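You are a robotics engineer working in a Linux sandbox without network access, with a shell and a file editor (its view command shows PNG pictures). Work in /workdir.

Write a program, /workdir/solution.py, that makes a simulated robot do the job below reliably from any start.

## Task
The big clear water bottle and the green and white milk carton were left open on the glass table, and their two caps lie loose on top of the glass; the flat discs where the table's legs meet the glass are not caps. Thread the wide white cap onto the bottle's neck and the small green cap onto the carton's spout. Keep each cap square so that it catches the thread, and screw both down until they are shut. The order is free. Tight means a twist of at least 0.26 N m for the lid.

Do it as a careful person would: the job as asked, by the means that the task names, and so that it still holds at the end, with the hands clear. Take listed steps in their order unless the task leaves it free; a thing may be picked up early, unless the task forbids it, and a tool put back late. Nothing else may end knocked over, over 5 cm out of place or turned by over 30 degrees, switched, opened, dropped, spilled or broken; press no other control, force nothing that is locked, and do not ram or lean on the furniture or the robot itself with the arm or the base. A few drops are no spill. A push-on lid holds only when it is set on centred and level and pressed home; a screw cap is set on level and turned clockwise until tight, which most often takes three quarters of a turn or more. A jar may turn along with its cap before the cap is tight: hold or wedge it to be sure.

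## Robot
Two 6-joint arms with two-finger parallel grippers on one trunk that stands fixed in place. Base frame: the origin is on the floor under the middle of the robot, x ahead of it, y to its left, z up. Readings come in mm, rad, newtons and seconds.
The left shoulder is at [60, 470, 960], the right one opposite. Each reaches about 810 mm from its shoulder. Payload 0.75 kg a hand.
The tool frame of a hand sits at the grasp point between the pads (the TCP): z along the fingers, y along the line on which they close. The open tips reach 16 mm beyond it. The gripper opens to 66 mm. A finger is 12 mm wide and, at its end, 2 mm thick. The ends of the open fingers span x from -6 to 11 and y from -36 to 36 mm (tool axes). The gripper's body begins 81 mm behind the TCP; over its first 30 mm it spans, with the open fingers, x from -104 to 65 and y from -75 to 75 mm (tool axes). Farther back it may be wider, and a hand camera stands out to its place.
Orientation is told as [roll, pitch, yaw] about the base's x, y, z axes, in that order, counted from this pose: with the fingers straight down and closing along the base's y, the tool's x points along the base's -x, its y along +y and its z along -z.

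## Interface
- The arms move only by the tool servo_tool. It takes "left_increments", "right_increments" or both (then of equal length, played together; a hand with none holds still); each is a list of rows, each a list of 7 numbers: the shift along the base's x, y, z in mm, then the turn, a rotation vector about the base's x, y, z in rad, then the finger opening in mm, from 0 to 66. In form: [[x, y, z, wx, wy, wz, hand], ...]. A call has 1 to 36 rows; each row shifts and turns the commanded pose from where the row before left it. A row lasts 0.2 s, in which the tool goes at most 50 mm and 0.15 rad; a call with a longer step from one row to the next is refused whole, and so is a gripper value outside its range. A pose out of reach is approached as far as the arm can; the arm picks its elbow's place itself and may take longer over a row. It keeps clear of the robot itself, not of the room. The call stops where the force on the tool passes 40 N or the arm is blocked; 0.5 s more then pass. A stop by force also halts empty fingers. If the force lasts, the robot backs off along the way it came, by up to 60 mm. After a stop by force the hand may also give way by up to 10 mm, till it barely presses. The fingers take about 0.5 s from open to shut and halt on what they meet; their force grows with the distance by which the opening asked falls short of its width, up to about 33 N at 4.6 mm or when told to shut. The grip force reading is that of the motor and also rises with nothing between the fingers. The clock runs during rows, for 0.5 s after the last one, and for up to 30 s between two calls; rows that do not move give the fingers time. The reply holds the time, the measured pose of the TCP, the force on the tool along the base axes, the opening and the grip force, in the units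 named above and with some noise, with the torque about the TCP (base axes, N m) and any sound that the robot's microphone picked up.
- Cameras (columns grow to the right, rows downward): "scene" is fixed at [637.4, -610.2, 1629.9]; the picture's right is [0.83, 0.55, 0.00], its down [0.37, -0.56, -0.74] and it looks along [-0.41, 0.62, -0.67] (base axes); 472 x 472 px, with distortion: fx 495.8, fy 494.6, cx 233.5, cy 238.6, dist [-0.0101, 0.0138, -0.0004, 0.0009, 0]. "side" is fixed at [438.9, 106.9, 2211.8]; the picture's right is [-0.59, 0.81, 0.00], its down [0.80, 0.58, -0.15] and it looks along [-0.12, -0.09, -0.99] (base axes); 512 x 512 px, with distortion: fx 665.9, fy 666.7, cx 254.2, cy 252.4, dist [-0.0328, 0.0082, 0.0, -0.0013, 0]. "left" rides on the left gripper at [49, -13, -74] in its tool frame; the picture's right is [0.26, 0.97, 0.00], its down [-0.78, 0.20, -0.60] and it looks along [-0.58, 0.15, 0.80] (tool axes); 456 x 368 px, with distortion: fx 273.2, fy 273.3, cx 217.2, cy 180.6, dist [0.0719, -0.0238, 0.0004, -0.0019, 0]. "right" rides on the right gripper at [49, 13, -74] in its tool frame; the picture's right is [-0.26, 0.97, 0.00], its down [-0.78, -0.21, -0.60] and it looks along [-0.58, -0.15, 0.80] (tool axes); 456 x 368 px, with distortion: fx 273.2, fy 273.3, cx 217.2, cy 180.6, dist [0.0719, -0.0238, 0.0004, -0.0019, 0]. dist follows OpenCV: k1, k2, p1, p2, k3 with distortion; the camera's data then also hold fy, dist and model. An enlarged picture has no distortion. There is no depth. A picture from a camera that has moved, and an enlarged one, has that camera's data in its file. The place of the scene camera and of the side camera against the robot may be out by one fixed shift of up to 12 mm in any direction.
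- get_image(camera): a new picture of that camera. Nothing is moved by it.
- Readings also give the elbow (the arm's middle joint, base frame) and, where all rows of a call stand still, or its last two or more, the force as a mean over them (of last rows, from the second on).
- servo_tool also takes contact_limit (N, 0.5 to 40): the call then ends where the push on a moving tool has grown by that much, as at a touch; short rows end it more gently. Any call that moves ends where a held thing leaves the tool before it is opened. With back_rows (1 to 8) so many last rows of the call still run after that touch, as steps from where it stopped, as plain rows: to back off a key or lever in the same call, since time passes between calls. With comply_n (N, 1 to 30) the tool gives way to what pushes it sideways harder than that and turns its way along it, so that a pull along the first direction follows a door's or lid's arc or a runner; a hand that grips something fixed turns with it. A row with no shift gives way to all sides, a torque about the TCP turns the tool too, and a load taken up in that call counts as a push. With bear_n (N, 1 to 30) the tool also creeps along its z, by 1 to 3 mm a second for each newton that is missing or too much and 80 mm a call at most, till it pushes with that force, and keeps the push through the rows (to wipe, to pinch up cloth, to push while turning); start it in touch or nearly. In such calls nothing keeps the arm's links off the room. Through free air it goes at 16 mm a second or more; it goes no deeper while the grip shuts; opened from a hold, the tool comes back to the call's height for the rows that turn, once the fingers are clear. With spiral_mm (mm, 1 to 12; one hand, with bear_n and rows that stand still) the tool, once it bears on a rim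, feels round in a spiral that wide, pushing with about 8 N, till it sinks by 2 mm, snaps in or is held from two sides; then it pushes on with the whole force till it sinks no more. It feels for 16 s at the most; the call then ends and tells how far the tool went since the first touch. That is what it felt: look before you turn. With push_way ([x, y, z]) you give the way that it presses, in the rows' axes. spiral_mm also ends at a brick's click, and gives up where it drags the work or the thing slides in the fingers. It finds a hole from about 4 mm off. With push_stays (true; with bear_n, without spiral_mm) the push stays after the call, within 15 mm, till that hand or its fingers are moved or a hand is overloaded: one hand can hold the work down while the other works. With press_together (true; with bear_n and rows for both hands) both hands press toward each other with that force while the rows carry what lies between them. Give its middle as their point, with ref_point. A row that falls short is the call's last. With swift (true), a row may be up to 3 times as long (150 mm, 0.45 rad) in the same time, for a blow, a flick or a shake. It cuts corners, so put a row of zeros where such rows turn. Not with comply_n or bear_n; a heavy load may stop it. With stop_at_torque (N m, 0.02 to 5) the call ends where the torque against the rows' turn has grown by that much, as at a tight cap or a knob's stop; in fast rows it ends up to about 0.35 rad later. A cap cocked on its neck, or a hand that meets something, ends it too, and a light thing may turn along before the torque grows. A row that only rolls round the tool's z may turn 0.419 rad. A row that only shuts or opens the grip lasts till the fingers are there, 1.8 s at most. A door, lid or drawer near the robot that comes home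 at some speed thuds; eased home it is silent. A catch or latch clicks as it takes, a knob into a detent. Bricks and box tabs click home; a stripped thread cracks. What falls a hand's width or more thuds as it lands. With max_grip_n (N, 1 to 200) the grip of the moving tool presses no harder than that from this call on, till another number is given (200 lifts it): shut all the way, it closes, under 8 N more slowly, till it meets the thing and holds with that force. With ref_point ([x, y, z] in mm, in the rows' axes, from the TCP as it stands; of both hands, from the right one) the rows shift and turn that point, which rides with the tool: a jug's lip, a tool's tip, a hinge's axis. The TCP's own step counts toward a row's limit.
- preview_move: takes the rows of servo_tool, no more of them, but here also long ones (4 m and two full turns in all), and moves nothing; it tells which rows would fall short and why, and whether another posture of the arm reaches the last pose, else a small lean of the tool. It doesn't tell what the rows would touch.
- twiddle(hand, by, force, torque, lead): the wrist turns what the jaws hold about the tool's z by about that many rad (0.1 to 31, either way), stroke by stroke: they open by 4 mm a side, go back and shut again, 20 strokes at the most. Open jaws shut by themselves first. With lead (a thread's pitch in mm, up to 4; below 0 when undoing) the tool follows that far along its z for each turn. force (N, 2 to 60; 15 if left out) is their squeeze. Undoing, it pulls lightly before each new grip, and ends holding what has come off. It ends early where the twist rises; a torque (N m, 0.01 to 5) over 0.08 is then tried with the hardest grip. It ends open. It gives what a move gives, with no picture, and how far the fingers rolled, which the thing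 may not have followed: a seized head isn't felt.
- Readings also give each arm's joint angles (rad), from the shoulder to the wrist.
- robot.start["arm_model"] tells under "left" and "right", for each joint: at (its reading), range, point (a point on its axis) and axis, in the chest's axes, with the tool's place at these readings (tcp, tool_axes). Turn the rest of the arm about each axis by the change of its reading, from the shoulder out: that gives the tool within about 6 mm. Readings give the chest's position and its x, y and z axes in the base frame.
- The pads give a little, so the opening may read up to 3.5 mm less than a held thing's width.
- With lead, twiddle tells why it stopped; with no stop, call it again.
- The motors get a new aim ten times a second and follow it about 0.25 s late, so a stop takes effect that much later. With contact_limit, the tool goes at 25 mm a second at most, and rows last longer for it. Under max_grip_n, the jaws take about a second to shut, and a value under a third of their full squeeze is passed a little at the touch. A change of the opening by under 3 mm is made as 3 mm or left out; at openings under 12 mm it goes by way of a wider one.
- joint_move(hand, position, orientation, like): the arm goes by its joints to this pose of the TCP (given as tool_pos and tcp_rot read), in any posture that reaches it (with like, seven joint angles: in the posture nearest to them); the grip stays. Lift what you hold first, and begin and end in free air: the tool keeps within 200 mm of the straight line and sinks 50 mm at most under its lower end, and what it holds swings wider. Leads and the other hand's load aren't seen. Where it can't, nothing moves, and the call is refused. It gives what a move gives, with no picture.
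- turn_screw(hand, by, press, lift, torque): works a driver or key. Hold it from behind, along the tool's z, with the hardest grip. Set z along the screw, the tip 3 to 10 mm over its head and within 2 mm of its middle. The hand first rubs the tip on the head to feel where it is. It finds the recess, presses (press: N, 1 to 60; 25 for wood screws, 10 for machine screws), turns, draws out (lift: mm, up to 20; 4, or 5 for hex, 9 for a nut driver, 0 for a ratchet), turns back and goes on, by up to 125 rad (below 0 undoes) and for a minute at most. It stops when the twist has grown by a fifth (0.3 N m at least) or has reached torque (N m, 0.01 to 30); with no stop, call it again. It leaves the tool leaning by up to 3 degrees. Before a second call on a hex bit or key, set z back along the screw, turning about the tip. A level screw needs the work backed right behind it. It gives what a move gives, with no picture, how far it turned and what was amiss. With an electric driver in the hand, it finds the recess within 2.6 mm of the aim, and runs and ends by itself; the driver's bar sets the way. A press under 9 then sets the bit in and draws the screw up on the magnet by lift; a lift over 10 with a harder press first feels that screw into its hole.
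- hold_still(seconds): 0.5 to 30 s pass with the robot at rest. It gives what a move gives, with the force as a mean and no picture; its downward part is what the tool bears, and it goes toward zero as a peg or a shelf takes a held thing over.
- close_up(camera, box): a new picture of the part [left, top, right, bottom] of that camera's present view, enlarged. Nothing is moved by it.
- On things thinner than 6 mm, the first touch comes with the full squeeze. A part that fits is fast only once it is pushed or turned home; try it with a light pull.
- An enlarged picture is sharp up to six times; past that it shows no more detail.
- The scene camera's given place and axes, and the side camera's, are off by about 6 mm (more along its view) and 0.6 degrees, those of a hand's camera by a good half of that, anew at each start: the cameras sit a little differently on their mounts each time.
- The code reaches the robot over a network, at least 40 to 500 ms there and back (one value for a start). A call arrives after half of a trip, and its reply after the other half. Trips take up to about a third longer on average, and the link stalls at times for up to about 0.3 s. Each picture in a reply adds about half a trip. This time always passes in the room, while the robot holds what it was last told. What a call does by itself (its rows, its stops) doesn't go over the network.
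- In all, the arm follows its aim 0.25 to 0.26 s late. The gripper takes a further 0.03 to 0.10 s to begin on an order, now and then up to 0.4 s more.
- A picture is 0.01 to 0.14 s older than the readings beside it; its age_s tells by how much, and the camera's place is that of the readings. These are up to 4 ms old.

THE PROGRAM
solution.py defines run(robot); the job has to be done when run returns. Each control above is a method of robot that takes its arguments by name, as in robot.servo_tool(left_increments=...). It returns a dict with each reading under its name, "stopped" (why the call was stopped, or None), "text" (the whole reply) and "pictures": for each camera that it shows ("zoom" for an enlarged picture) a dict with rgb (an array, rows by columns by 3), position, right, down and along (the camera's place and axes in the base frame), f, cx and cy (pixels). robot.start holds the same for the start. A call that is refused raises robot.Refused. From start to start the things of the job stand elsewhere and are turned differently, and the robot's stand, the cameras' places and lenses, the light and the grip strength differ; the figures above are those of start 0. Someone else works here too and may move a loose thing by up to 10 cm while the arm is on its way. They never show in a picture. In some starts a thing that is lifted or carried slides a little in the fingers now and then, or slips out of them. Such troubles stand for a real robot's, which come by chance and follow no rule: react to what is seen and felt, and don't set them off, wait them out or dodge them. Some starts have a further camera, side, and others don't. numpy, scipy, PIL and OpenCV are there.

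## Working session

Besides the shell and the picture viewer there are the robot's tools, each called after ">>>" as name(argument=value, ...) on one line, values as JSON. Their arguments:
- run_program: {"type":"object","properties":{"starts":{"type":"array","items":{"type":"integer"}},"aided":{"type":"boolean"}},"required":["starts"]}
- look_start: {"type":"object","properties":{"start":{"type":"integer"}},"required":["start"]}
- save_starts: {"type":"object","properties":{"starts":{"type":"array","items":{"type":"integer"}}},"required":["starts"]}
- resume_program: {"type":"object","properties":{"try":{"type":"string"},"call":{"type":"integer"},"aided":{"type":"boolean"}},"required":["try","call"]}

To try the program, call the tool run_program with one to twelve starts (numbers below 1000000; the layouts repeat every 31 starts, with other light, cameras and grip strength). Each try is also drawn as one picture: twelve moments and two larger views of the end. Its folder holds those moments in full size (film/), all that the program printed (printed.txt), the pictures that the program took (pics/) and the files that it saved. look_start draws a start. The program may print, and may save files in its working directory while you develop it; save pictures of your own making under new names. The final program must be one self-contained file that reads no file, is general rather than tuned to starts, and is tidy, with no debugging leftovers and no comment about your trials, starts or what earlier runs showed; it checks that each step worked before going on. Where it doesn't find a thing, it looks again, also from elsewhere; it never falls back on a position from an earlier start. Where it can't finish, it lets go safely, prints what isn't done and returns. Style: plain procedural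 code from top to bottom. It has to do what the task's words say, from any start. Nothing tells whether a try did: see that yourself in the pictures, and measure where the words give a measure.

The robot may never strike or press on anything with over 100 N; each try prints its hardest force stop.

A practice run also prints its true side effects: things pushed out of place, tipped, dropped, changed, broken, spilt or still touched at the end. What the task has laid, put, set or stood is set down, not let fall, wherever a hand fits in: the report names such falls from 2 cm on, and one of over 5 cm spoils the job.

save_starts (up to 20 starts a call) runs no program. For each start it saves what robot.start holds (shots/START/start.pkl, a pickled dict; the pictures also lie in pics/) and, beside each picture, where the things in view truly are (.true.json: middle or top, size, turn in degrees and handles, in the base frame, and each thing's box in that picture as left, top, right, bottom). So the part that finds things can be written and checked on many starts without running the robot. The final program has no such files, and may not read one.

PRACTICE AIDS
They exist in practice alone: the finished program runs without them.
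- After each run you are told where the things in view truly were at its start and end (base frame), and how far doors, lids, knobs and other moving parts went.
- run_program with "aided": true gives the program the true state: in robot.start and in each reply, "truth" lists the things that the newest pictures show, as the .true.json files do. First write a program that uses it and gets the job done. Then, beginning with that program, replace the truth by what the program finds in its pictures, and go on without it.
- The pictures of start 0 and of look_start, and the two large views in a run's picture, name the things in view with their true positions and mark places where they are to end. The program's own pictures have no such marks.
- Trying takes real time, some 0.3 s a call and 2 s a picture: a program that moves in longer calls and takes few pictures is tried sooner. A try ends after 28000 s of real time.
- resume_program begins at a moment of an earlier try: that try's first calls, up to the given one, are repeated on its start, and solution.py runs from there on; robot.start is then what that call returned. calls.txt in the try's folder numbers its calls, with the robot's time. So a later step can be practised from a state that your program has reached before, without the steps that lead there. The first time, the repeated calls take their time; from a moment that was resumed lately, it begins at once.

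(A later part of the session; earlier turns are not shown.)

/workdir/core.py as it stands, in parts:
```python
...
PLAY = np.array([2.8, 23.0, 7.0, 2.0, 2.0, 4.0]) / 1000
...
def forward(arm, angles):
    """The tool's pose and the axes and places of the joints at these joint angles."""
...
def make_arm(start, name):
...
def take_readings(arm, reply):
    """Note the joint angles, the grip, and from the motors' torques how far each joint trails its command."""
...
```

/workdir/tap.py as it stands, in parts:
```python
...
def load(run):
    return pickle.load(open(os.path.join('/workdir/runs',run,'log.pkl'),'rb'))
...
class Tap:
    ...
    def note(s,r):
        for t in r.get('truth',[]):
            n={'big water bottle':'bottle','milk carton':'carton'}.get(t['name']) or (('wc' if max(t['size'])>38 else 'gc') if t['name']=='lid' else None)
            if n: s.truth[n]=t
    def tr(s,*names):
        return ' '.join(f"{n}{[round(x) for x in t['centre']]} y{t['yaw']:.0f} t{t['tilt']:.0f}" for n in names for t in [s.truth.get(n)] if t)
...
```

```bash
cd /workdir; sed -n '/^\[4[0-9]|/,/^\[14[1]|/p' runs/039_start29/printed.txt | cut -c1-150 | head -64
```

```text
[41|80] settle False 10 [ 0.87 -3.5   1.9 ] [-1.04  0.03 -0.91]
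[43|82] held [-6.   1.  14.4] [-0.56 -0.01 -0.83] scale 0.996 fit [ 0.1  0.4 -0.2] [0.2 1.5] m0.58 26.2
[45|84] held [-6.   1.  14.4] [-0.56 -0.01 -0.83] scale 0.996 fit [-0.  -1.2  0.7] [1. 2.] m0.47 26.2
[45|84] FETCH_CAP  [339.6 224.2 982.9] tw 0.00 rel 0 turned 0 gc[293, 147, 775] y-89 t1 carton[332, 225, 866] y150 t0
[47|91] held [-4.1 -0.  12.1] [-0.56 -0.01 -0.83] scale 0.996 fit [ 0.3 -0.2 -0.1] [-2.3  1.3] m0.71 26.2
[48|91] measure 983 ok [339.2 224.1 983.3] [-0.3 -0.1  0.4] m0.76 s1.00
[57|109]   move [-0.4  1.2  2. ] gc[333, 223, 987] y-38 t10 carton[332, 225, 867] y150 t0
[57|109] SEATED rel 0 turned 0 gc[333, 223, 987] y-38 t10 carton[332, 225, 867] y150 t0
[61|117] TURN_CAP  [338.2 225.9 990.4] tw 0.00 rel 69 turned 70 gc[329, 224, 986] y-108 t12 carton[331, 225, 867] y149 t0
[62|119] LIFT_VESSEL  [338.2 225.9 990.4] tw 0.00 rel 70 turned 70 gc[328, 223, 1009] y-109 t12 carton[332, 225, 866] y149 t0
[63|119] HANGS_ON False [338.2 225.9 990.4] tw 0.00 rel 70 turned 70 gc[328, 223, 1009] y-109 t12 carton[332, 225, 866] y149 t0
[65|124] held [-1.  -1.2  5.7] [-0.56 -0.01 -0.83] scale 0.996 fit [ 0.3 -0.2 -0.1] [-4.9  2. ] m0.58 26.2
[66|124] measure 983 ok [339.4 224.1 983.2] [-0.2  0.3  0.3] m0.76 s1.00
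[70|136]   move [-0.1  0.6  5.7] gc[330, 227, 987] y-38 t7 carton[332, 225, 866] y149 t0
[71|138]   move [ 3.8 -2.7 10.7] gc[334, 224, 992] y-38 t9 carton[332, 225, 866] y149 t0
[73|141]   move [0.3 0.5 4.6] gc[330, 227, 986] y-37 t11 carton[332, 225, 866] y149 t0
[74|143]   move [ 3.6 -1.1 10.1] gc[334, 225, 992] y-37 t6 carton[330, 228, 866] y150 t0
[84|155]   move [-1.9 -0.1  6.5] gc[328, 226, 988] y-38 t1 carton[329, 228, 867] y150 t0
[85|157]   move [ 2.  -3.9 11.1] gc[332, 223, 993] y-37 t2 carton[330, 228, 866] y150 t0
[91|164]   move [0.1 0.6 2.4] gc[330, 227, 984] y-37 t0 carton[330, 228, 867] y150 t0
[91|164] SEATED rel 0 turned 70 gc[330, 227, 984] y-37 t0 carton[330, 228, 867] y150 t0
[95|172] TURN_CAP  [339.5 225.2 990.9] tw 0.00 rel 56 turned 70 gc[333, 229, 984] y-107 t0 carton[334, 229, 867] y136 t0
[96|175] LIFT_VESSEL  [339.5 225.2 990.9] tw 0.00 rel 56 turned 70 gc[332, 229, 1000] y-107 t1 carton[332, 231, 883] y136 t1
[97|175] HANGS_ON True [339.5 225.2 990.9] tw 0.00 rel 56 turned 70 gc[332, 229, 1000] y-107 t1 carton[332, 231, 883] y136 t1
[99|179] SET_DOWN  [339.9 225.2 991.5] tw 0.00 rel 55 turned 70 gc[334, 229, 984] y-107 t1 carton[332, 231, 867] y135 t2
[107|195] TURN_CAP  [341.9 226.7 989.9] tw 0.00 rel 174 turned 225 gc[335, 224, 982] y99 t1 carton[336, 225, 867] y100 t1
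[110|200] LET_GO  [341.9 226.7 989.9] tw 0.00 rel 174 turned 225 gc[337, 225, 982] y99 t0 carton[337, 225, 866] y100 t0
[112|206] measure 987 ok [344.6 224.9 990.4] [ 2.7 -1.8  0.5] m0.83 s1.00
[123|220] REGRIP  [344.6 224.9 990.4] tw 0.00 rel 174 turned 225 gc[337, 225, 982] y99 t0 carton[337, 225, 867] y100 t0
[124|222]   press 10.0 [344.3 224.3 990.3] [-0.1 -0.3 14.2] tw -0.10 rel 174 turned 225 gc[337, 225, 982] y99 t0 carton[337, 225, 866] y100 t0
[125|223]   press 20.0 [344.6 224.4 990.3] [-8.2  6.9 21.3] tw -0.12 rel 174 turned 225 gc[337, 225, 982] y99 t0 carton[337, 225, 866] y100 t0
[126|225]   press 20.0 [344.7 224.1 990. ] [-11.2   8.   18.1] tw -0.05 rel 194 turned 225 gc[337, 225, 982] y79 t0 carton[337, 225, 867] y100 t0
[127|227]   press 20.0 [344.9 223.8 989.4] [-10.    7.2  20.3] tw 0.02 rel 214 turned 246 gc[337, 225, 982] y59 t0 carton[337, 225, 867] y100 t0
[128|228]   press 20.0 [344.7 223.6 989.3] [-8.5  7.8 17.1] tw 0.03 rel 221 turned 266 gc[337, 224, 982] y52 t0 carton[337, 225, 867] y100 t0
[129|229]   press 20.0 [344.8 223.6 989. ] [-5.8  4.1 23.3] tw -0.00 rel 228 turned 272 gc[337, 224, 981] y45 t0 carton[337, 225, 867] y100 t0
[130|231]   press 20.0 [344.8 223.6 989.1] [-6.4  6.9 18.9] tw 0.00 rel 235 turned 280 gc[337, 224, 981] y38 t0 carton[337, 225, 867] y100 t0
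[131|232]   press 20.24149969176203 [344.9 223.7 988.9] [-4.6  3.2 25.4] tw 0.02 rel 242 turned 287 gc[337, 225, 981] y31 t0 carton[337, 225, 867] y10
[132|234]   press 21.28141821287424 [344.8 223.5 988.8] [-4.4  3.7 21.1] tw 0.06 rel 248 turned 294 gc[337, 224, 981] y25 t0 carton[337, 225, 867] y10
[133|235]   press 22.351337288535433 [344.9 223.6 988.6] [-6.8  6.1 24.4] tw 0.14 rel 254 turned 301 gc[337, 224, 981] y18 t0 carton[337, 225, 867] y9
[134|236]   press 23.345800249346077 [346.1 223.3 988.3] [-3.7  3.  23.1] tw 0.15 rel 257 turned 307 gc[339, 224, 981] y12 t0 carton[339, 224, 866] y9
[135|238]   press 24.305388634259778 [346.1 223.6 987.7] [-6.6  7.7 22.3] tw 0.18 rel 262 turned 314 gc[339, 224, 981] y7 t0 carton[339, 224, 866] y96
[136|239]   press 25.296577924818067 [346.2 223.6 987.4] [-8.8 10.6 24.8] tw 0.27 rel 267 turned 320 gc[339, 224, 981] y2 t0 carton[339, 224, 866] y96
[137|240]   press 26.0 [346.2 222.8 987. ] [ 0.5  3.5 29.7] tw 0.24 rel 271 turned 327 gc[339, 224, 981] y-4 t0 carton[339, 224, 866] y94 t0
[138|242]   press 26.0 [346.3 223.  984.8] [-8.3  8.6 23.4] tw 0.22 rel 271 turned 333 gc[339, 224, 981] y-4 t0 carton[339, 224, 866] y94 t0
[139|243]   press 26.0 [346.2 222.8 981.4] [-8.9  6.9 22.8] tw 0.26 rel 270 turned 340 gc[339, 224, 981] y-4 t0 carton[339, 224, 866] y93 t0
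[140|244]   press 26.0 [345.9 222.9 976.3] [ 2.7  0.2 32.4] tw -0.04 rel 270 turned 346 gc[339, 224, 980] y-4 t0 carton[339, 224, 865] y93 t0
[141|246]   press 26.0 [347.2 223.4 976.1] [-11.1  10.9  18.8] tw 0.11 rel 271 turned 353 gc[340, 224, 980] y-8 t0 carton[340, 224, 865] y90 t0
```

```bash
cd /workdir; cat > t_desc.py <<'E'
from tap import *
import sys
from core import *
run,a,b=sys.argv[1],int(sys.argv[2]),int(sys.argv[3])
log=load(run); arms={h:make_arm(log[0][2],h) for h in('left','right')}; R=Tap(None,run)
np.set_printoptions(precision=1,suppress=True,linewidth=200)
for n,(m,k,r) in enumerate(log):
    R.note(r)
    if m!='servo_tool': continue
    h='left' if 'left_increments' in k else 'right'; A=arms[h]; q0=A['angles']; l0=A['lag']; p0=forward(A,q0)[0][:3,3]; take_readings(A,r)
    if a<=n<=b: print(n,len(k[h+'_increments']),'dp',forward(A,A['angles'])[0][:3,3]-p0,'dq',(A['angles']-q0)[:5]*1000,'way',(A['lag']/PLAY)[:5],R.tr('gc'))
E
python t_desc.py 039_start3 43 61; python t_desc.py 039_start3 89 105
```

```text
43 2 dp [-0.7  2.5 -9.9] dq [  3.6 -28.1  83.1  -2.8 -59.7] way [ 1.  -0.9  0.7 -0.5 -1.1] gc[466, 146, 992] y130 t3
44 2 dp [ 0.2 -0.2 -0.2] dq [ 0.3 -2.9  5.7 -1.  -6.7] way [-0.  -0.8  0.7 -0.5 -1.1] gc[466, 146, 992] y130 t3
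45 2 dp [ 0.5  0.  -1.2] dq [  5.    0.9   2.1 -11.5  -3.6] way [ 0.6 -0.6  0.7 -0.9 -1. ] gc[467, 146, 991] y130 t3
46 5 dp [ 0.7  0.9 -3.1] dq [ -1.  -10.1  28.3   8.3 -25.3] way [-0.1 -0.8  0.2  1.  -0.2] gc[467, 147, 988] y130 t4
47 4 dp [-1.6 -1.  -0.5] dq [-3.7  4.  -5.3  0.8  8.4] way [-0.1  0.6 -0.9 -0.1  1.1] gc[466, 146, 987] y130 t3
48 2 dp [ 1.  -1.8  2.5] dq [ -0.1   6.2 -19.4  -3.4   7.7] way [ 0.7  0.8  0.2 -0.2 -0.9] gc[467, 144, 990] y130 t4
49 2 dp [1.5 1.3 0.8] dq [ 2.2  2.4 -6.8  4.2  4.3] way [ 0.2  0.6  0.1  0.5 -1. ] gc[468, 145, 990] y130 t4
50 5 dp [ 0.7  0.3 -1.4] dq [  1.5 -13.7  28.9  -0.6 -28.5] way [ 1.1  1.3  2.2 -0.4 -1.5] gc[469, 145, 989] y130 t4
51 3 dp [-1.3 -1.6  9.1] dq [ -3.   18.5 -63.2  -2.2  54.8] way [ 0.4  0.8 -0.4 -0.8  0.4] gc[468, 144, 998] y130 t4
52 2 dp [-2.4 -0.3 -7.8] dq [ -3.6   0.3  25.7   0.5 -11.6] way [-0.6  0.8  0.9 -0.5 -0.4] gc[465, 144, 990] y130 t3
53 2 dp [-1.2  1.4 -0.4] dq [0.5 0.  1.4 0.3 8. ] way [ 0.1  0.7 -0.2  0.4  1.2] gc[464, 145, 990] y130 t2
54 2 dp [ 2.4  3.2 -0.8] dq [ 8.1  2.1 -1.1 -1.   1.9] way [ 0.4  1.1 -0.2 -0.9 -0.7] gc[466, 148, 989] y130 t2
55 2 dp [ 0.5 -4.5  0.5] dq [-5.   3.3 -7.6 -2.7 -9.2] way [-0.1  0.7  0.8  0.1 -1.1] gc[467, 144, 990] y130 t3
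56 2 dp [-1.1 -0.5  4.9] dq [ -3.7   2.2 -20.2   4.5  19.2] way [-0.1  0.5 -0.8  0.9  1.1] gc[466, 143, 994] y130 t3
57 2 dp [-0.7  1.7 -5.5] dq [  1.7  -6.1  29.3  -0.2 -16.5] way [ 0.6 -1.   0.6 -0.8 -1.1] gc[465, 145, 989] y129 t2
58 2 dp [0.5 0.7 2.9] dq [ 1.1 -8.9  5.9  1.5 -6.5] way [ 0.4 -1.   0.2  0.8 -1.1] gc[466, 146, 992] y130 t3
59 2 dp [-0.3  0.4 -0.5] dq [ 1.  -2.2  5.6 -2.  -2.6] way [-0.3 -0.7 -0.  -0.2  0.9] gc[465, 146, 991] y130 t3
60 2 dp [ 0.1 -0.4  0.2] dq [-0.3 -0.4  0.1 -0.5 -1.8] way [ 0.6 -0.7  0.4 -0.8 -1.2] gc[465, 146, 992] y130 t3
61 6 dp [-0.8  0.4 -3. ] dq [ -0.7 -20.4  45.7   0.6 -37.9] way [-0.8 -0.2  1.2  0.  -1. ] gc[465, 146, 989] y130 t4
89 2 dp [-1.2  1.  -4.7] dq [  0.8  -9.7  33.   -2.4 -19.6] way [ 0.  -0.8  0.7 -0.9 -1.1] gc[467, 147, 994] y128 t1
90 2 dp [-0.7 -0.8  0.1] dq [-3.3 -3.5  6.   3.3 -5.3] way [-0.5 -1.   0.5  0.7 -1. ] gc[466, 146, 993] y128 t1
91 6 dp [ 0.2  0.2 -5.2] dq [  0.7 -23.8  59.3  -0.8 -53.3] way [ 0.4 -0.1  1.2 -0.7 -1.1] gc[466, 146, 988] y128 t0
92 4 dp [-0.2  0.4  9. ] dq [  1.3   2.3 -34.4  -2.4  30.2] way [-0.   0.8 -0.8 -0.5  1. ] gc[466, 146, 997] y128 t0
93 2 dp [ 2.5  0.4 -5.5] dq [  3.4  16.6 -10.5   0.6   4. ] way [ 0.5  0.8 -0.7 -0.4  0.6] gc[469, 147, 992] y128 t0
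94 2 dp [-1.1 -1.4  0.3] dq [-4.1 -0.4 -0.3  2.   0.1] way [-1.6  0.8 -0.3  1.2  0.3] gc[468, 145, 992] y128 t0
95 5 dp [ 1.6  1.6 -3.7] dq [  4.3  -1.6  15.3  -0.1 -13.9] way [-0.1 -0.6  0.7 -0.8 -1.1] gc[469, 147, 989] y128 t0
96 4 dp [-1.2 -0.8  2. ] dq [ -1.7   2.1 -10.5  -2.3  11.1] way [-0.5  0.6 -0.8 -0.4  1. ] gc[468, 146, 990] y128 t0
97 2 dp [-1.8 -1.4  0.9] dq [-3.5 -1.  -1.3 -2.   3.4] way [-0.2  0.3 -0.7 -1.   1.1] gc[466, 145, 992] y128 t0
98 2 dp [-2.   0.9  3.9] dq [ -1.9  -0.2 -12.6   2.2  20.5] way [-0.4  0.6 -0.1  0.5  0.1] gc[464, 146, 995] y128 t1
99 2 dp [ 0.4 -0.2 -3.1] dq [-0.4  1.5  7.8  1.5 -7.9] way [ 0.3  0.8 -0.7 -0.3  1. ] gc[464, 145, 992] y128 t1
100 5 dp [ 0.9  1.1 -3.7] dq [  2.9 -22.   51.   -0.7 -46.5] way [ 0.4 -0.3  1.1  0.7 -1. ] gc[465, 146, 988] y128 t0
101 4 dp [-0.9 -1.6  7.2] dq [ -4.9   1.1 -26.    4.   19.9] way [-0.6  0.7 -0.9  1.   1.1] gc[465, 145, 996] y128 t0
102 2 dp [ 1.2  1.6 -1.1] dq [ 7.   3.4 -2.5 -8.3  3.1] way [ 0.4  0.9  0.8 -1.1 -1.1] gc[466, 146, 995] y128 t0
103 2 dp [ 1.3  0.9 -1.4] dq [ 1.4  0.2  4.5  3.9 -5.8] way [ 0.6  0.9  0.9  1.  -1.1] gc[467, 147, 993] y128 t0
104 6 dp [ 0.9 -0.5 -5.1] dq [  0.   -2.8  22.1   0.8 -23.7] way [-0.5  2.   2.8  1.4 -1.1] gc[468, 147, 988] y128 t1
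105 4 dp [ 0.3 -0.8 12.5] dq [ -0.3   8.6 -57.1  -1.   43.9] way [ 0.5  0.5 -0.8  0.3  1.1] gc[469, 146, 1001] y128 t1
```

```bash
cd /workdir; ls; wc -l src/*; cat src/0_head.py src/1_*.py
```

```text
__pycache__
att.pkl
attfit.py
attfit2.py
ba.py
build.sh
cal0.py
calls.py
comp.py
comp2.py
comp3.py
core.py
core33.py
core35.py
core36.py
core39.py
cover.py
cover2.py
det.py
dev.py
dev_solution.py
e1.py
e2.py
ed.py
err20.pkl
err26.pkl
fitsio.py
fm.py
ft.py
geo.py
geo2.py
grab.py
hooks.py
jerr.py
jtau.py
keep.pkl
kin.py
layouts.py
lines.py
old
pics
pics.py
plan0.py
plan1.py
plays.py
ps.py
rep.py
runs
sc.pkl
sc1.py
sc2.py
seq.py
sh.pkl
sh2.pkl
sheet.py
shots
show.py
solution.py
src
start0
stops.py
t.png
t1.png
t_cap.py
t_cap2.py
t_desc.py
t_held.py
t_held2.py
t_meas.py
t_plan.py
t_tare.py
t_tw.py
tab.py
tap.py
tq.py
v
walk.py
wk.py
wk2.py
wk3.py
zs.py
   88 src/0_head.py
  120 src/1_geometry.py
  203 src/2_vision.py
   76 src/3_calibration.py
  130 src/4_motion.py
  104 src/5_looking.py
   92 src/6_plan.py
  131 src/7_caps.py
  200 src/8_screw.py
   81 src/9_run.py
 1225 total
"""Screw the green cap onto the milk carton and the white cap onto the water bottle.

Lengths are in mm and angles in rad, in the base frame. A round thing's place is the middle of its top.
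The hand cameras find the things, and also show how the arms truly lie against their readings.
"""
from contextlib import suppress

import cv2
import numpy as np
from scipy.spatial.transform import Rotation

DEG = np.pi / 180
UP = np.array([0.0, 0.0, 1.0])
FINGERS_DOWN = np.diag([-1.0, 1.0, -1.0])
TABLE = 750.0
TABLE_CORNER, CELL, CELLS = np.array([180.0, -400.0]), 2.0, (252, 420)

# The arm: waist, shoulder, elbow, forearm, wrist and roll; at zero it points straight up.
JOINT_AXES = np.eye(3)[[2, 1, 1, 2, 1, 2]]
LOWEST = np.array([-2.0, -1.2, 0.55, -2.9, 0.35, -2.9])
HIGHEST = np.array([2.0, 1.35, 2.6, 2.9, 2.12, 2.9])
PLAY = np.array([2.8, 23.0, 7.0, 2.0, 2.0, 4.0]) / 1000
SAG = np.array([0.0, 24.0, 7.0, 0.0, 0.0, 0.0]) / 1000
FRICTION = np.array([0.7, 3.45, 2.2, 0.13, 0.42, 0.08])
REST_TORQUE = np.array([0.0, 0.8, 0.2, 0.0, 0.0, 0.0])
FINEST = np.array([0.3, 0.6, 0.6, 1.0, 1.0, 2.0]) / 1000
FINEST_PRESSING = np.array([0.3, 6.0, 3.0, 1.0, 1.0, 2.0]) / 1000
PRESSING_WAY = np.array([0.0, 0.9, 0.0, 0.0, 0.0, 0.0])
ERROR_SPREAD = np.r_[np.array([1.2, 0.4, 0.4, 2.5, 2.0, 2.5]) * DEG, [0.3 * DEG] * 3, [3.5] * 3]
WIDE_OPEN = 66.0
FINGERTIPS = 16.0

# Balls (x, y, z, radius in the tool frame) that cover the gripper's body and one shut finger.
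HAND_BALLS = np.array([(0, y, -103, 26) for y in (-52, -18, 18, 52)] + [(48, y, -88, 24) for y in (-16, 16)]
                      + [(-88, 0, -115, 30), (-50, 0, -115, 28), (0, 0, -135, 42), (0, 0, -170, 38), (0, 0, -200, 38)])
FINGER_BALLS = np.array([(0, 1, 10, 6), (2, 6, -12, 11), (3, 12, -35, 17), (3, 16, -60, 22)])
FINGER_CORNERS = np.array([(x, y, 17) for x in (-7, 7) for y in (0, 3)] + [(x, y, -52) for x in (-18, 25) for y in (0, 35)])
DECK_FRONT, DECK_TOP = 205.0, 833.0
ABOVE_CAPS = 1010.0
PARKED = np.array([240.0, 0.0, 200.0])

# Poses of the left hand (x, y, z, lean and roll in degrees) that overlook the table; the right one mirrors them.
LOOKOUTS = [(260, 90, 1300, 40, -140), (290, 150, 1340, 50, -150), (410, 330, 1310, 55, 150), (400, 100, 1230, 35, 140)]

# Views of a neck, in degrees: the hand's least lean, its azimuth from the arm's, and its roll.
STUDIES = [(0, 0, 130), (35, 25, 60), (0, 0, -130), (35, -25, -30), (0, 0, 0)]

# An outline is that of a stack of circles (radius, height), across which a colour measure falls (1) or rises (-1).
WHITE_CAP = {"outlines": [([(22.7, -28.1), (22.7, -1.1), (21.4, 0.0)], "white", 1)], "height": TABLE + 28.2}
GREEN_CAP = {"outlines": [([(13.55, -11.8), (12.85, -1.7), (11.7, 0.0)], "green", 1)], "height": TABLE + 11.3}
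COLLAR = {"outlines": [([(22.75, -2.0), (22.75, -0.4)], "white", 1), ([(19.8, 0.0)], "white", -1)], "height": TABLE + 260.6}
SPOUT = {"outlines": [([(16.15, -10.1)], "white", 1), ([(16.15, -10.1)], "green", -1), ([(9.4, 0.0)], "white", -1)],
         "height": TABLE + 232.7}
CAPPED_SPOUT = {"outlines": GREEN_CAP["outlines"] + [([(16.15, -14.6)], "white", 1)], "height": TABLE + 237.0, "visible": 0.7}
CAPPED_BOTTLE = {"outlines": WHITE_CAP["outlines"] + [([(22.75, -34.0), (22.7, -1.1), (21.4, 0.0)], "white", 1)],
                 "height": TABLE + 292.5, "reversed": 0.6}

# body: cylinders (radius, top) that cover the vessel. rim: the mouth's height over the neck's mark.
# sink: how far the cap drops over the mouth before it is turned. pinch: where along the tool's z the cap is held.
# tip_gap: how far the fingertips stay above the cap's foot; rise: how much higher they take it on the neck.
# shut_twist: the twist (N m) at which the cap is at the end of its thread. weight: a first guess (N).
# carry_elbow: the bend of the elbow from which on the joints' friction stays under the force stop with this weight.
CARTON = {"name": "the green cap on the carton", "cap": GREEN_CAP, "neck": SPOUT, "capped": CAPPED_SPOUT,
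          "cap_height": 11.8, "cap_width": 26.0, "body": [(49, 978), (16, 992)], "rim": 0.0, "sink": 5.5,
          "opening": 45.0, "pinch": 11.0, "tip_gap": 1.5, "rise": 2.5, "shut_twist": 0.33, "weight": 1.0, "carry_elbow": 0.75}
BOTTLE = {"name": "the white cap on the bottle", "cap": WHITE_CAP, "neck": COLLAR, "capped": CAPPED_BOTTLE,
          "cap_height": 28.5, "cap_width": 45.0, "body": [(75, 955), (58, 975), (42, 995), (24, 1046)], "rim": 28.0, "sink": 23.0,
          "opening": WIDE_OPEN, "pinch": 3.0, "tip_gap": 4.0, "rise": 0.0, "shut_twist": 0.54, "weight": 8.5,
          "carry_elbow": 1.15}

# Offsets at which a cap is tried on the mouth.
FEELERS = [(0, 0)] + [(1.5 * np.cos(way), 1.5 * np.sin(way)) for way in np.array([0, 180, 60, 240, 120, 300]) * DEG]
THREAD, FREE_RUN, CAUGHT = 270 * DEG, 225 * DEG, 70 * DEG
LIGHT_PRESS, HARD_PRESS, HARDEST_PRESS = 6.0, 20.0, 26.0
TIGHT = 0.26
EASY_ELBOW = 0.78
TABLE_FRONT = 270.0
CARRY_LIFT = 20.0
HEAVY = 4.0
ATTEMPTS = 4
IN_SIGHT = np.array([8.0, 0.0, 95.0])
BACK_OFF = 45.0
HEIGHT_SPREAD = 2.0
FAR_EDGE, NEAR_EDGE = 0.06, 0.2


class Trouble(Exception):
    """A step did not work; the text tells which."""


# ---------------------------------------------------------------- geometry and kinematics

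def rotation(vector):
    return cv2.Rodrigues(np.asarray(vector, float))[0]


def turn_between(start, end):
    """The rotation vector that turns one pose into the other."""
    return Rotation.from_matrix(end[:3, :3] @ start[:3, :3].T).as_rotvec()


def pose(position, matrix):
    result = np.eye(4)
    result[:3, :3], result[:3, 3] = matrix, position
    return result


def carried(frame, points):
    """Points given in a frame, in the axes that the frame itself is given in."""
    return np.asarray(points, float) @ frame[:3, :3].T + frame[:3, 3]


def shifted(frame, shift):
    return pose(frame[:3, 3] + shift, frame[:3, :3])


def tool_pose(position, azimuth, lean, roll=0.0):
    """The tool with its fingers leaning from straight down toward the azimuth."""
    return pose(position, rotation(UP * azimuth) @ rotation([0, -lean, 0]) @ FINGERS_DOWN @ rotation(UP * roll))


def bearing(arm, place):
    """The azimuth from the arm's shoulder to a place."""
    return np.arctan2(place[1] - arm["shoulder"][1], place[0] - arm["shoulder"][0])


def forward(arm, angles):
    """The tool's pose and the axes and places of the joints at these joint angles."""
    place, turn, axes, places = arm["shoulder"], np.eye(3), [], []
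    for axis, angle, length in zip(JOINT_AXES, angles, arm["links"]):
        axes.append(turn @ axis)
        places.append(place)
        turn = turn @ rotation(axis * angle)
        place = place + length * turn[:, 2]
    return pose(place, turn), np.array(axes), np.array(places)


def inverse(arm, tool):
    """The joint angles that give this pose; out of reach, the elbow comes out straight."""
    _, upper, fore, _, hand, _ = arm["links"]
    wrist = tool[:3, 3] - hand * tool[:3, 2] - arm["shoulder"]
    elbow = np.arccos(np.clip((wrist @ wrist - upper ** 2 - fore ** 2) / (2 * upper * fore), -1, 1))
    waist = np.arctan2(wrist[1], wrist[0])
    shoulder = np.arctan2(np.hypot(*wrist[:2]), wrist[2]) - np.arctan2(fore * np.sin(elbow), upper + fore * np.cos(elbow))
    rest = (rotation(UP * waist) @ rotation([0, shoulder + elbow, 0])).T @ tool[:3, :3]
    return np.array([waist, shoulder, elbow, np.arctan2(rest[1, 2], rest[0, 2]),
                     np.arccos(np.clip(rest[2, 2], -1, 1)), np.arctan2(rest[2, 1], -rest[2, 0])])


def make_arm(start, name):
    model = start["arm_model"][name]
    points = np.array([model["point"][1], model["point"][3], model["point"][5], model["tcp"]])
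    upper, fore, hand = np.linalg.norm(np.diff(points, axis=0), axis=1)
    arm = {
        "name": name,
        "side": 1 if name == "left" else -1,
        "shoulder": points[0] + start["chest position"],
        "links": [0, upper, fore, 0, hand, 0],
        "error": np.zeros(len(ERROR_SPREAD)),
        "opening": WIDE_OPEN,
        "press": 0.0,
        "load": 0.0,
        "held": None,
        "views": [],
        "marks": [],
    }
    take_readings(arm, start)
    arm["mount"] = np.linalg.inv(forward(arm, arm["angles"])[0]) @ camera_pose(start["pictures"][name])
    arm["lens"] = make_view(start["pictures"][name], arm)
    return arm


def take_readings(arm, reply):
    """Note the joint angles, the grip, and from the motors' torques how far each joint trails its command."""
    name = arm["name"]
    turn = Rotation.from_euler("xyz", reply[name + "_tcp_rot"]).as_matrix()
    arm["angles"] = inverse(arm, pose(reply[name + "_tool_pos"], turn @ FINGERS_DOWN))
    arm["width"], arm["force"], arm["moment"] = (np.array(reply[name + key]) for key in ("_width", "_force", "_moment"))
    _, axes, places = forward(arm, arm["angles"])
    push = arm["press"] - arm["load"]
    friction = arm["force"] - UP * push
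    torques = np.r_[np.cross(axes[:3], places[4] - places[:3]) @ friction / 1000, axes[3:] @ arm["moment"]]
    arm["lag"] = PLAY * (REST_TORQUE - torques) / FRICTION + pressing_lag(arm, arm["angles"], push)


def pressing_lag(arm, angles, press):
    """How far the joints' commands must lead for the tool to press straight down with this force."""
    tool, axes, places = forward(arm, angles)
    return PLAY / FRICTION * -np.cross(axes, tool[:3, 3] - places)[:, 2] * press / 1000


def camera_pose(picture):
    axes = np.array([picture["right"], picture["down"], picture["along"]]).T
    return pose(picture["position"], Rotation.from_matrix(axes).as_matrix())


def true_tool(arm, angles=None):
    """Where the tool truly is at these joint readings, or at the present ones."""
    return forward(arm, (arm["angles"] if angles is None else angles) + arm["error"][:6])[0]


def true_camera(arm, angles):
    return true_tool(arm, angles) @ pose(arm["error"][9:], rotation(arm["error"][6:9])) @ arm["mount"]


def readings_at(arm, tool):
    """What the joints read when the tool truly has this pose."""
    return inverse(arm, tool) - arm["error"][:6]
```

```bash
cd /workdir; cat ed.py build.sh hooks.py dev_solution.py rep.py
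```

```text
def sub(p,a,b):
    p='/workdir/src/'+[f for f in __import__('os').listdir('/workdir/src') if f.startswith(str(p))][0]
    s=open(p).read(); assert s.count(a)>=1,(p,a); open(p,'w').write(s.replace(a,b))
def func(p,name,new):
    import re
    p='/workdir/src/'+[f for f in __import__('os').listdir('/workdir/src') if f.startswith(str(p))][0]
    s=open(p).read(); m=re.search(r'^def '+name+r'\(.*?(?=^\n\n(def |# -)|\Z)',s,re.S|re.M); assert m,(p,name)
    open(p,'w').write(s[:m.start()]+(new.strip('\n')+'\n' if new.strip() else '')+s[m.end()+(0 if new.strip() else 2):])
#!/bin/bash
cd /workdir; cat src/[0-9]_*.py > core.py
"""Development only: prints what the steps of core do."""
import core, numpy as np, cv2, time
from core import *
def hook(R,verbose=True,shots=None):
    def wrap(name,after=None,before=None):
        f=getattr(core,name); f=getattr(f,'plain',f)
        def g(*a,**k):
            if before: before(*a,**k)
            n=R.n; t=time.process_time(); r=f(*a,**k)
            if after: after(r,R.n-n,time.process_time()-t,*a,**k)
            return r
        g.plain=f; setattr(core,name,g)
    out=open('dbg.txt','w',buffering=1)
    def say(*a): print(f'[{R.n}|{R.state["time_s"]:.0f}]',*a,file=out)
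    def both(*a): say(*a); print(*[str(x)[:110] for x in a])
    core.print=both
    def names(job): return ('gc','carton') if job['cap'] is GREEN_CAP else ('wc','bottle')
    zero={}
    def rel(job):
        c,v=names(job)
        if c not in R.truth or v not in R.truth: return ''
        a=R.truth[v]['yaw']-R.truth[c]['yaw']; zero.setdefault(c,a)
        return f"rel {(a-zero[c]+20)%360-20:.0f} turned {job.get('turned',0)/DEG:.0f} "+R.tr(c,v)
    def settle(r,n,t,robot,arm,goal,*a,**k):
        T=true_tool(arm)
        if verbose or not r: say('settle',r,n,T[:3,3]-goal[:3,3],turn_between(goal,T)/DEG)
    wrap('settle',settle)
    last={}
    def fit(r,n,t,view,shape,*a,**k):
        last['fit']=r
        if shots is not None:
            im=view['rgb'].copy(); im[view['free']<0.5]//=2
            for circles,_,_ in shape['outlines']:
                for p in project(view,outline(view,r['centre'],r['axis'],circles,40)[0]): cv2.circle(im,tuple((p*16).astype(int)),20,(255,0,0),-1,cv2.LINE_AA,4)
            cv2.putText(im,f"{R.n} m{r['match']:.2f} s{r['seen']:.2f}",(3,26),0,0.9,(255,255,0),2); shots.append((R.n,cv2.resize(im,None,fx=.5,fy=.5,interpolation=cv2.INTER_AREA)))
    wrap('fit_shape',fit)
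    def measure(r,n,t,robot,arm,shape,guess,span,*a,**k):
        f=last.pop('fit',None)
        say('measure',round(shape.get('height',0)),'ok' if r else 'NO',*([f['centre'].round(1),(f['centre']-guess).round(1),'m%.2f s%.2f'%(f['match'],f['seen'])] if f else []))
    wrap('measure',measure)
    def held(r,n,t,robot,arm):
        f=last.pop('fit'); h=arm['held']; say('held',h['centre'].round(1),h['axis'],'scale %.3f'%h.get('scale',0),'fit',(f['centre']-held_top(arm)).round(1),(f['axis'][:2]/DEG).round(1),'m%.2f'%f['match'],arm['width'])
    wrap('see_held',held)
    cur={}
    def send(r,n,t,robot,arm,rows,press=0,**k):
        snd=[l for l in R.last['text'].split('\n') if 'sound' in l]
        if r or snd: say('STOP' if r else '',(r or '')[:90],snd)
        if press>=10 and arm['held']: say('  press',press,held_top(arm).round(1),arm['force'],'tw %.2f'%twist_of(arm),rel(cur['job']))
    wrap('send',send)
    def down(r,n,t,robot,arm,goal,step=25):
        if step==3 and arm['held']: say('  move',(held_top(arm)-seated_top(cur['job'],cur['job']['place'])).round(1),R.tr(*names(cur['job'])))
    wrap('move',down)
    wrap('study_neck',lambda r,n,t,robot,arm,*a:say('neck',r['place'],'err',(arm['error'][:9]/DEG).round(1),arm['error'][9:].round(1)))
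    wrap('plan_pick',lambda r,n,t,arm,*a:say('plan',arm['name'],round(r[0],1),round(r[1]/DEG),round(r[2]/DEG)))
    wrap('find_things',lambda r,n,t,robot,arm,jobs,*a:say('found',[(j['place'].round(),[p[:2].round().tolist() for p in j['cap_places']]) for j in jobs],R.tr('gc','carton','wc','bottle')))
    wrap('close_vessel',None,lambda robot,arms,job,other:cur.update(job=job))
    def seated(r,n,t,robot,arm,job,*a): zero.pop(names(job)[0],None); say('SEATED' if r else 'UNSEATED',rel(job))
    wrap('seat_cap',seated)
    for nm in ('regrip','carry_vessel','wring','fetch_cap','hangs_on','lift_vessel','set_down','let_go','turn_cap'):
        wrap(nm,lambda r,n,t,robot,arm,job,*a,nm=nm:say(nm.upper(),'' if r is None else r,job['place'].round(1),'tw %.2f'%job['twist'],rel(job)))
    def grabber(view,shape,guess,span,*a):
        R.fits[R.n]=dict(view={**{k:view[k] for k in ('f','fy','cx','cy','dist','pose','angles')},'png':cv2.imencode('.png',view['rgb'])[1],'mask':cv2.imencode('.png',(view['free']*255).astype(np.uint8))[1]},shape=shape,guess=guess,span=span,a=a,truth=dict(R.truth))
    R.fits={}; wrap('search_near',None,grabber)
    wrap('plan_carry',lambda r,n,t,*a:say('plan_carry',np.round(np.array(r)/DEG)))
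    return say,wrap
import sys; sys.path.insert(0,'/workdir')
from tap import *
import core as C
from hooks import hook
from sheet import sheet
def run(robot):
    R=Tap(robot); shots=[]; hook(R,False,shots)
    try: C.run(R)
    finally: R.save(); pickle.dump(R.fits,open('fits.pkl','wb')); sheet([s[1] for s in shots],8,'fits.png')
"""usage: rep.py RUNPREFIX -> short report of each try"""
import sys,glob,re
for d in sorted(glob.glob('/workdir/runs/'+sys.argv[1]+'*')):
    L=open(d+('/dbg.txt' if __import__('os').path.exists(d+'/dbg.txt') else '/printed.txt')).read().split('\n'); print('==',d.split('/')[-1]); feel=0
    for l in L:
        if '  move' in l: feel+=1
        m=re.search(r' t(\d+)$',l)
        if 'SEATED' in l: print('  UNSEATED' if 'UNSEATED' in l else '  SEATED','after',(feel+1)//2); feel=0
        elif any(k in l for k in ('STOP',' NO','Attempt','Done','Not done','WRING','Error','HANGS_ON False','sound')) or (m and int(m.group(1))>3 and 'found' not in l): print(' ',l.replace('the force on the tool passed its limit at 40 N (the reading','40N')[:int(sys.argv[2]) if len(sys.argv)>2 else 150])
```

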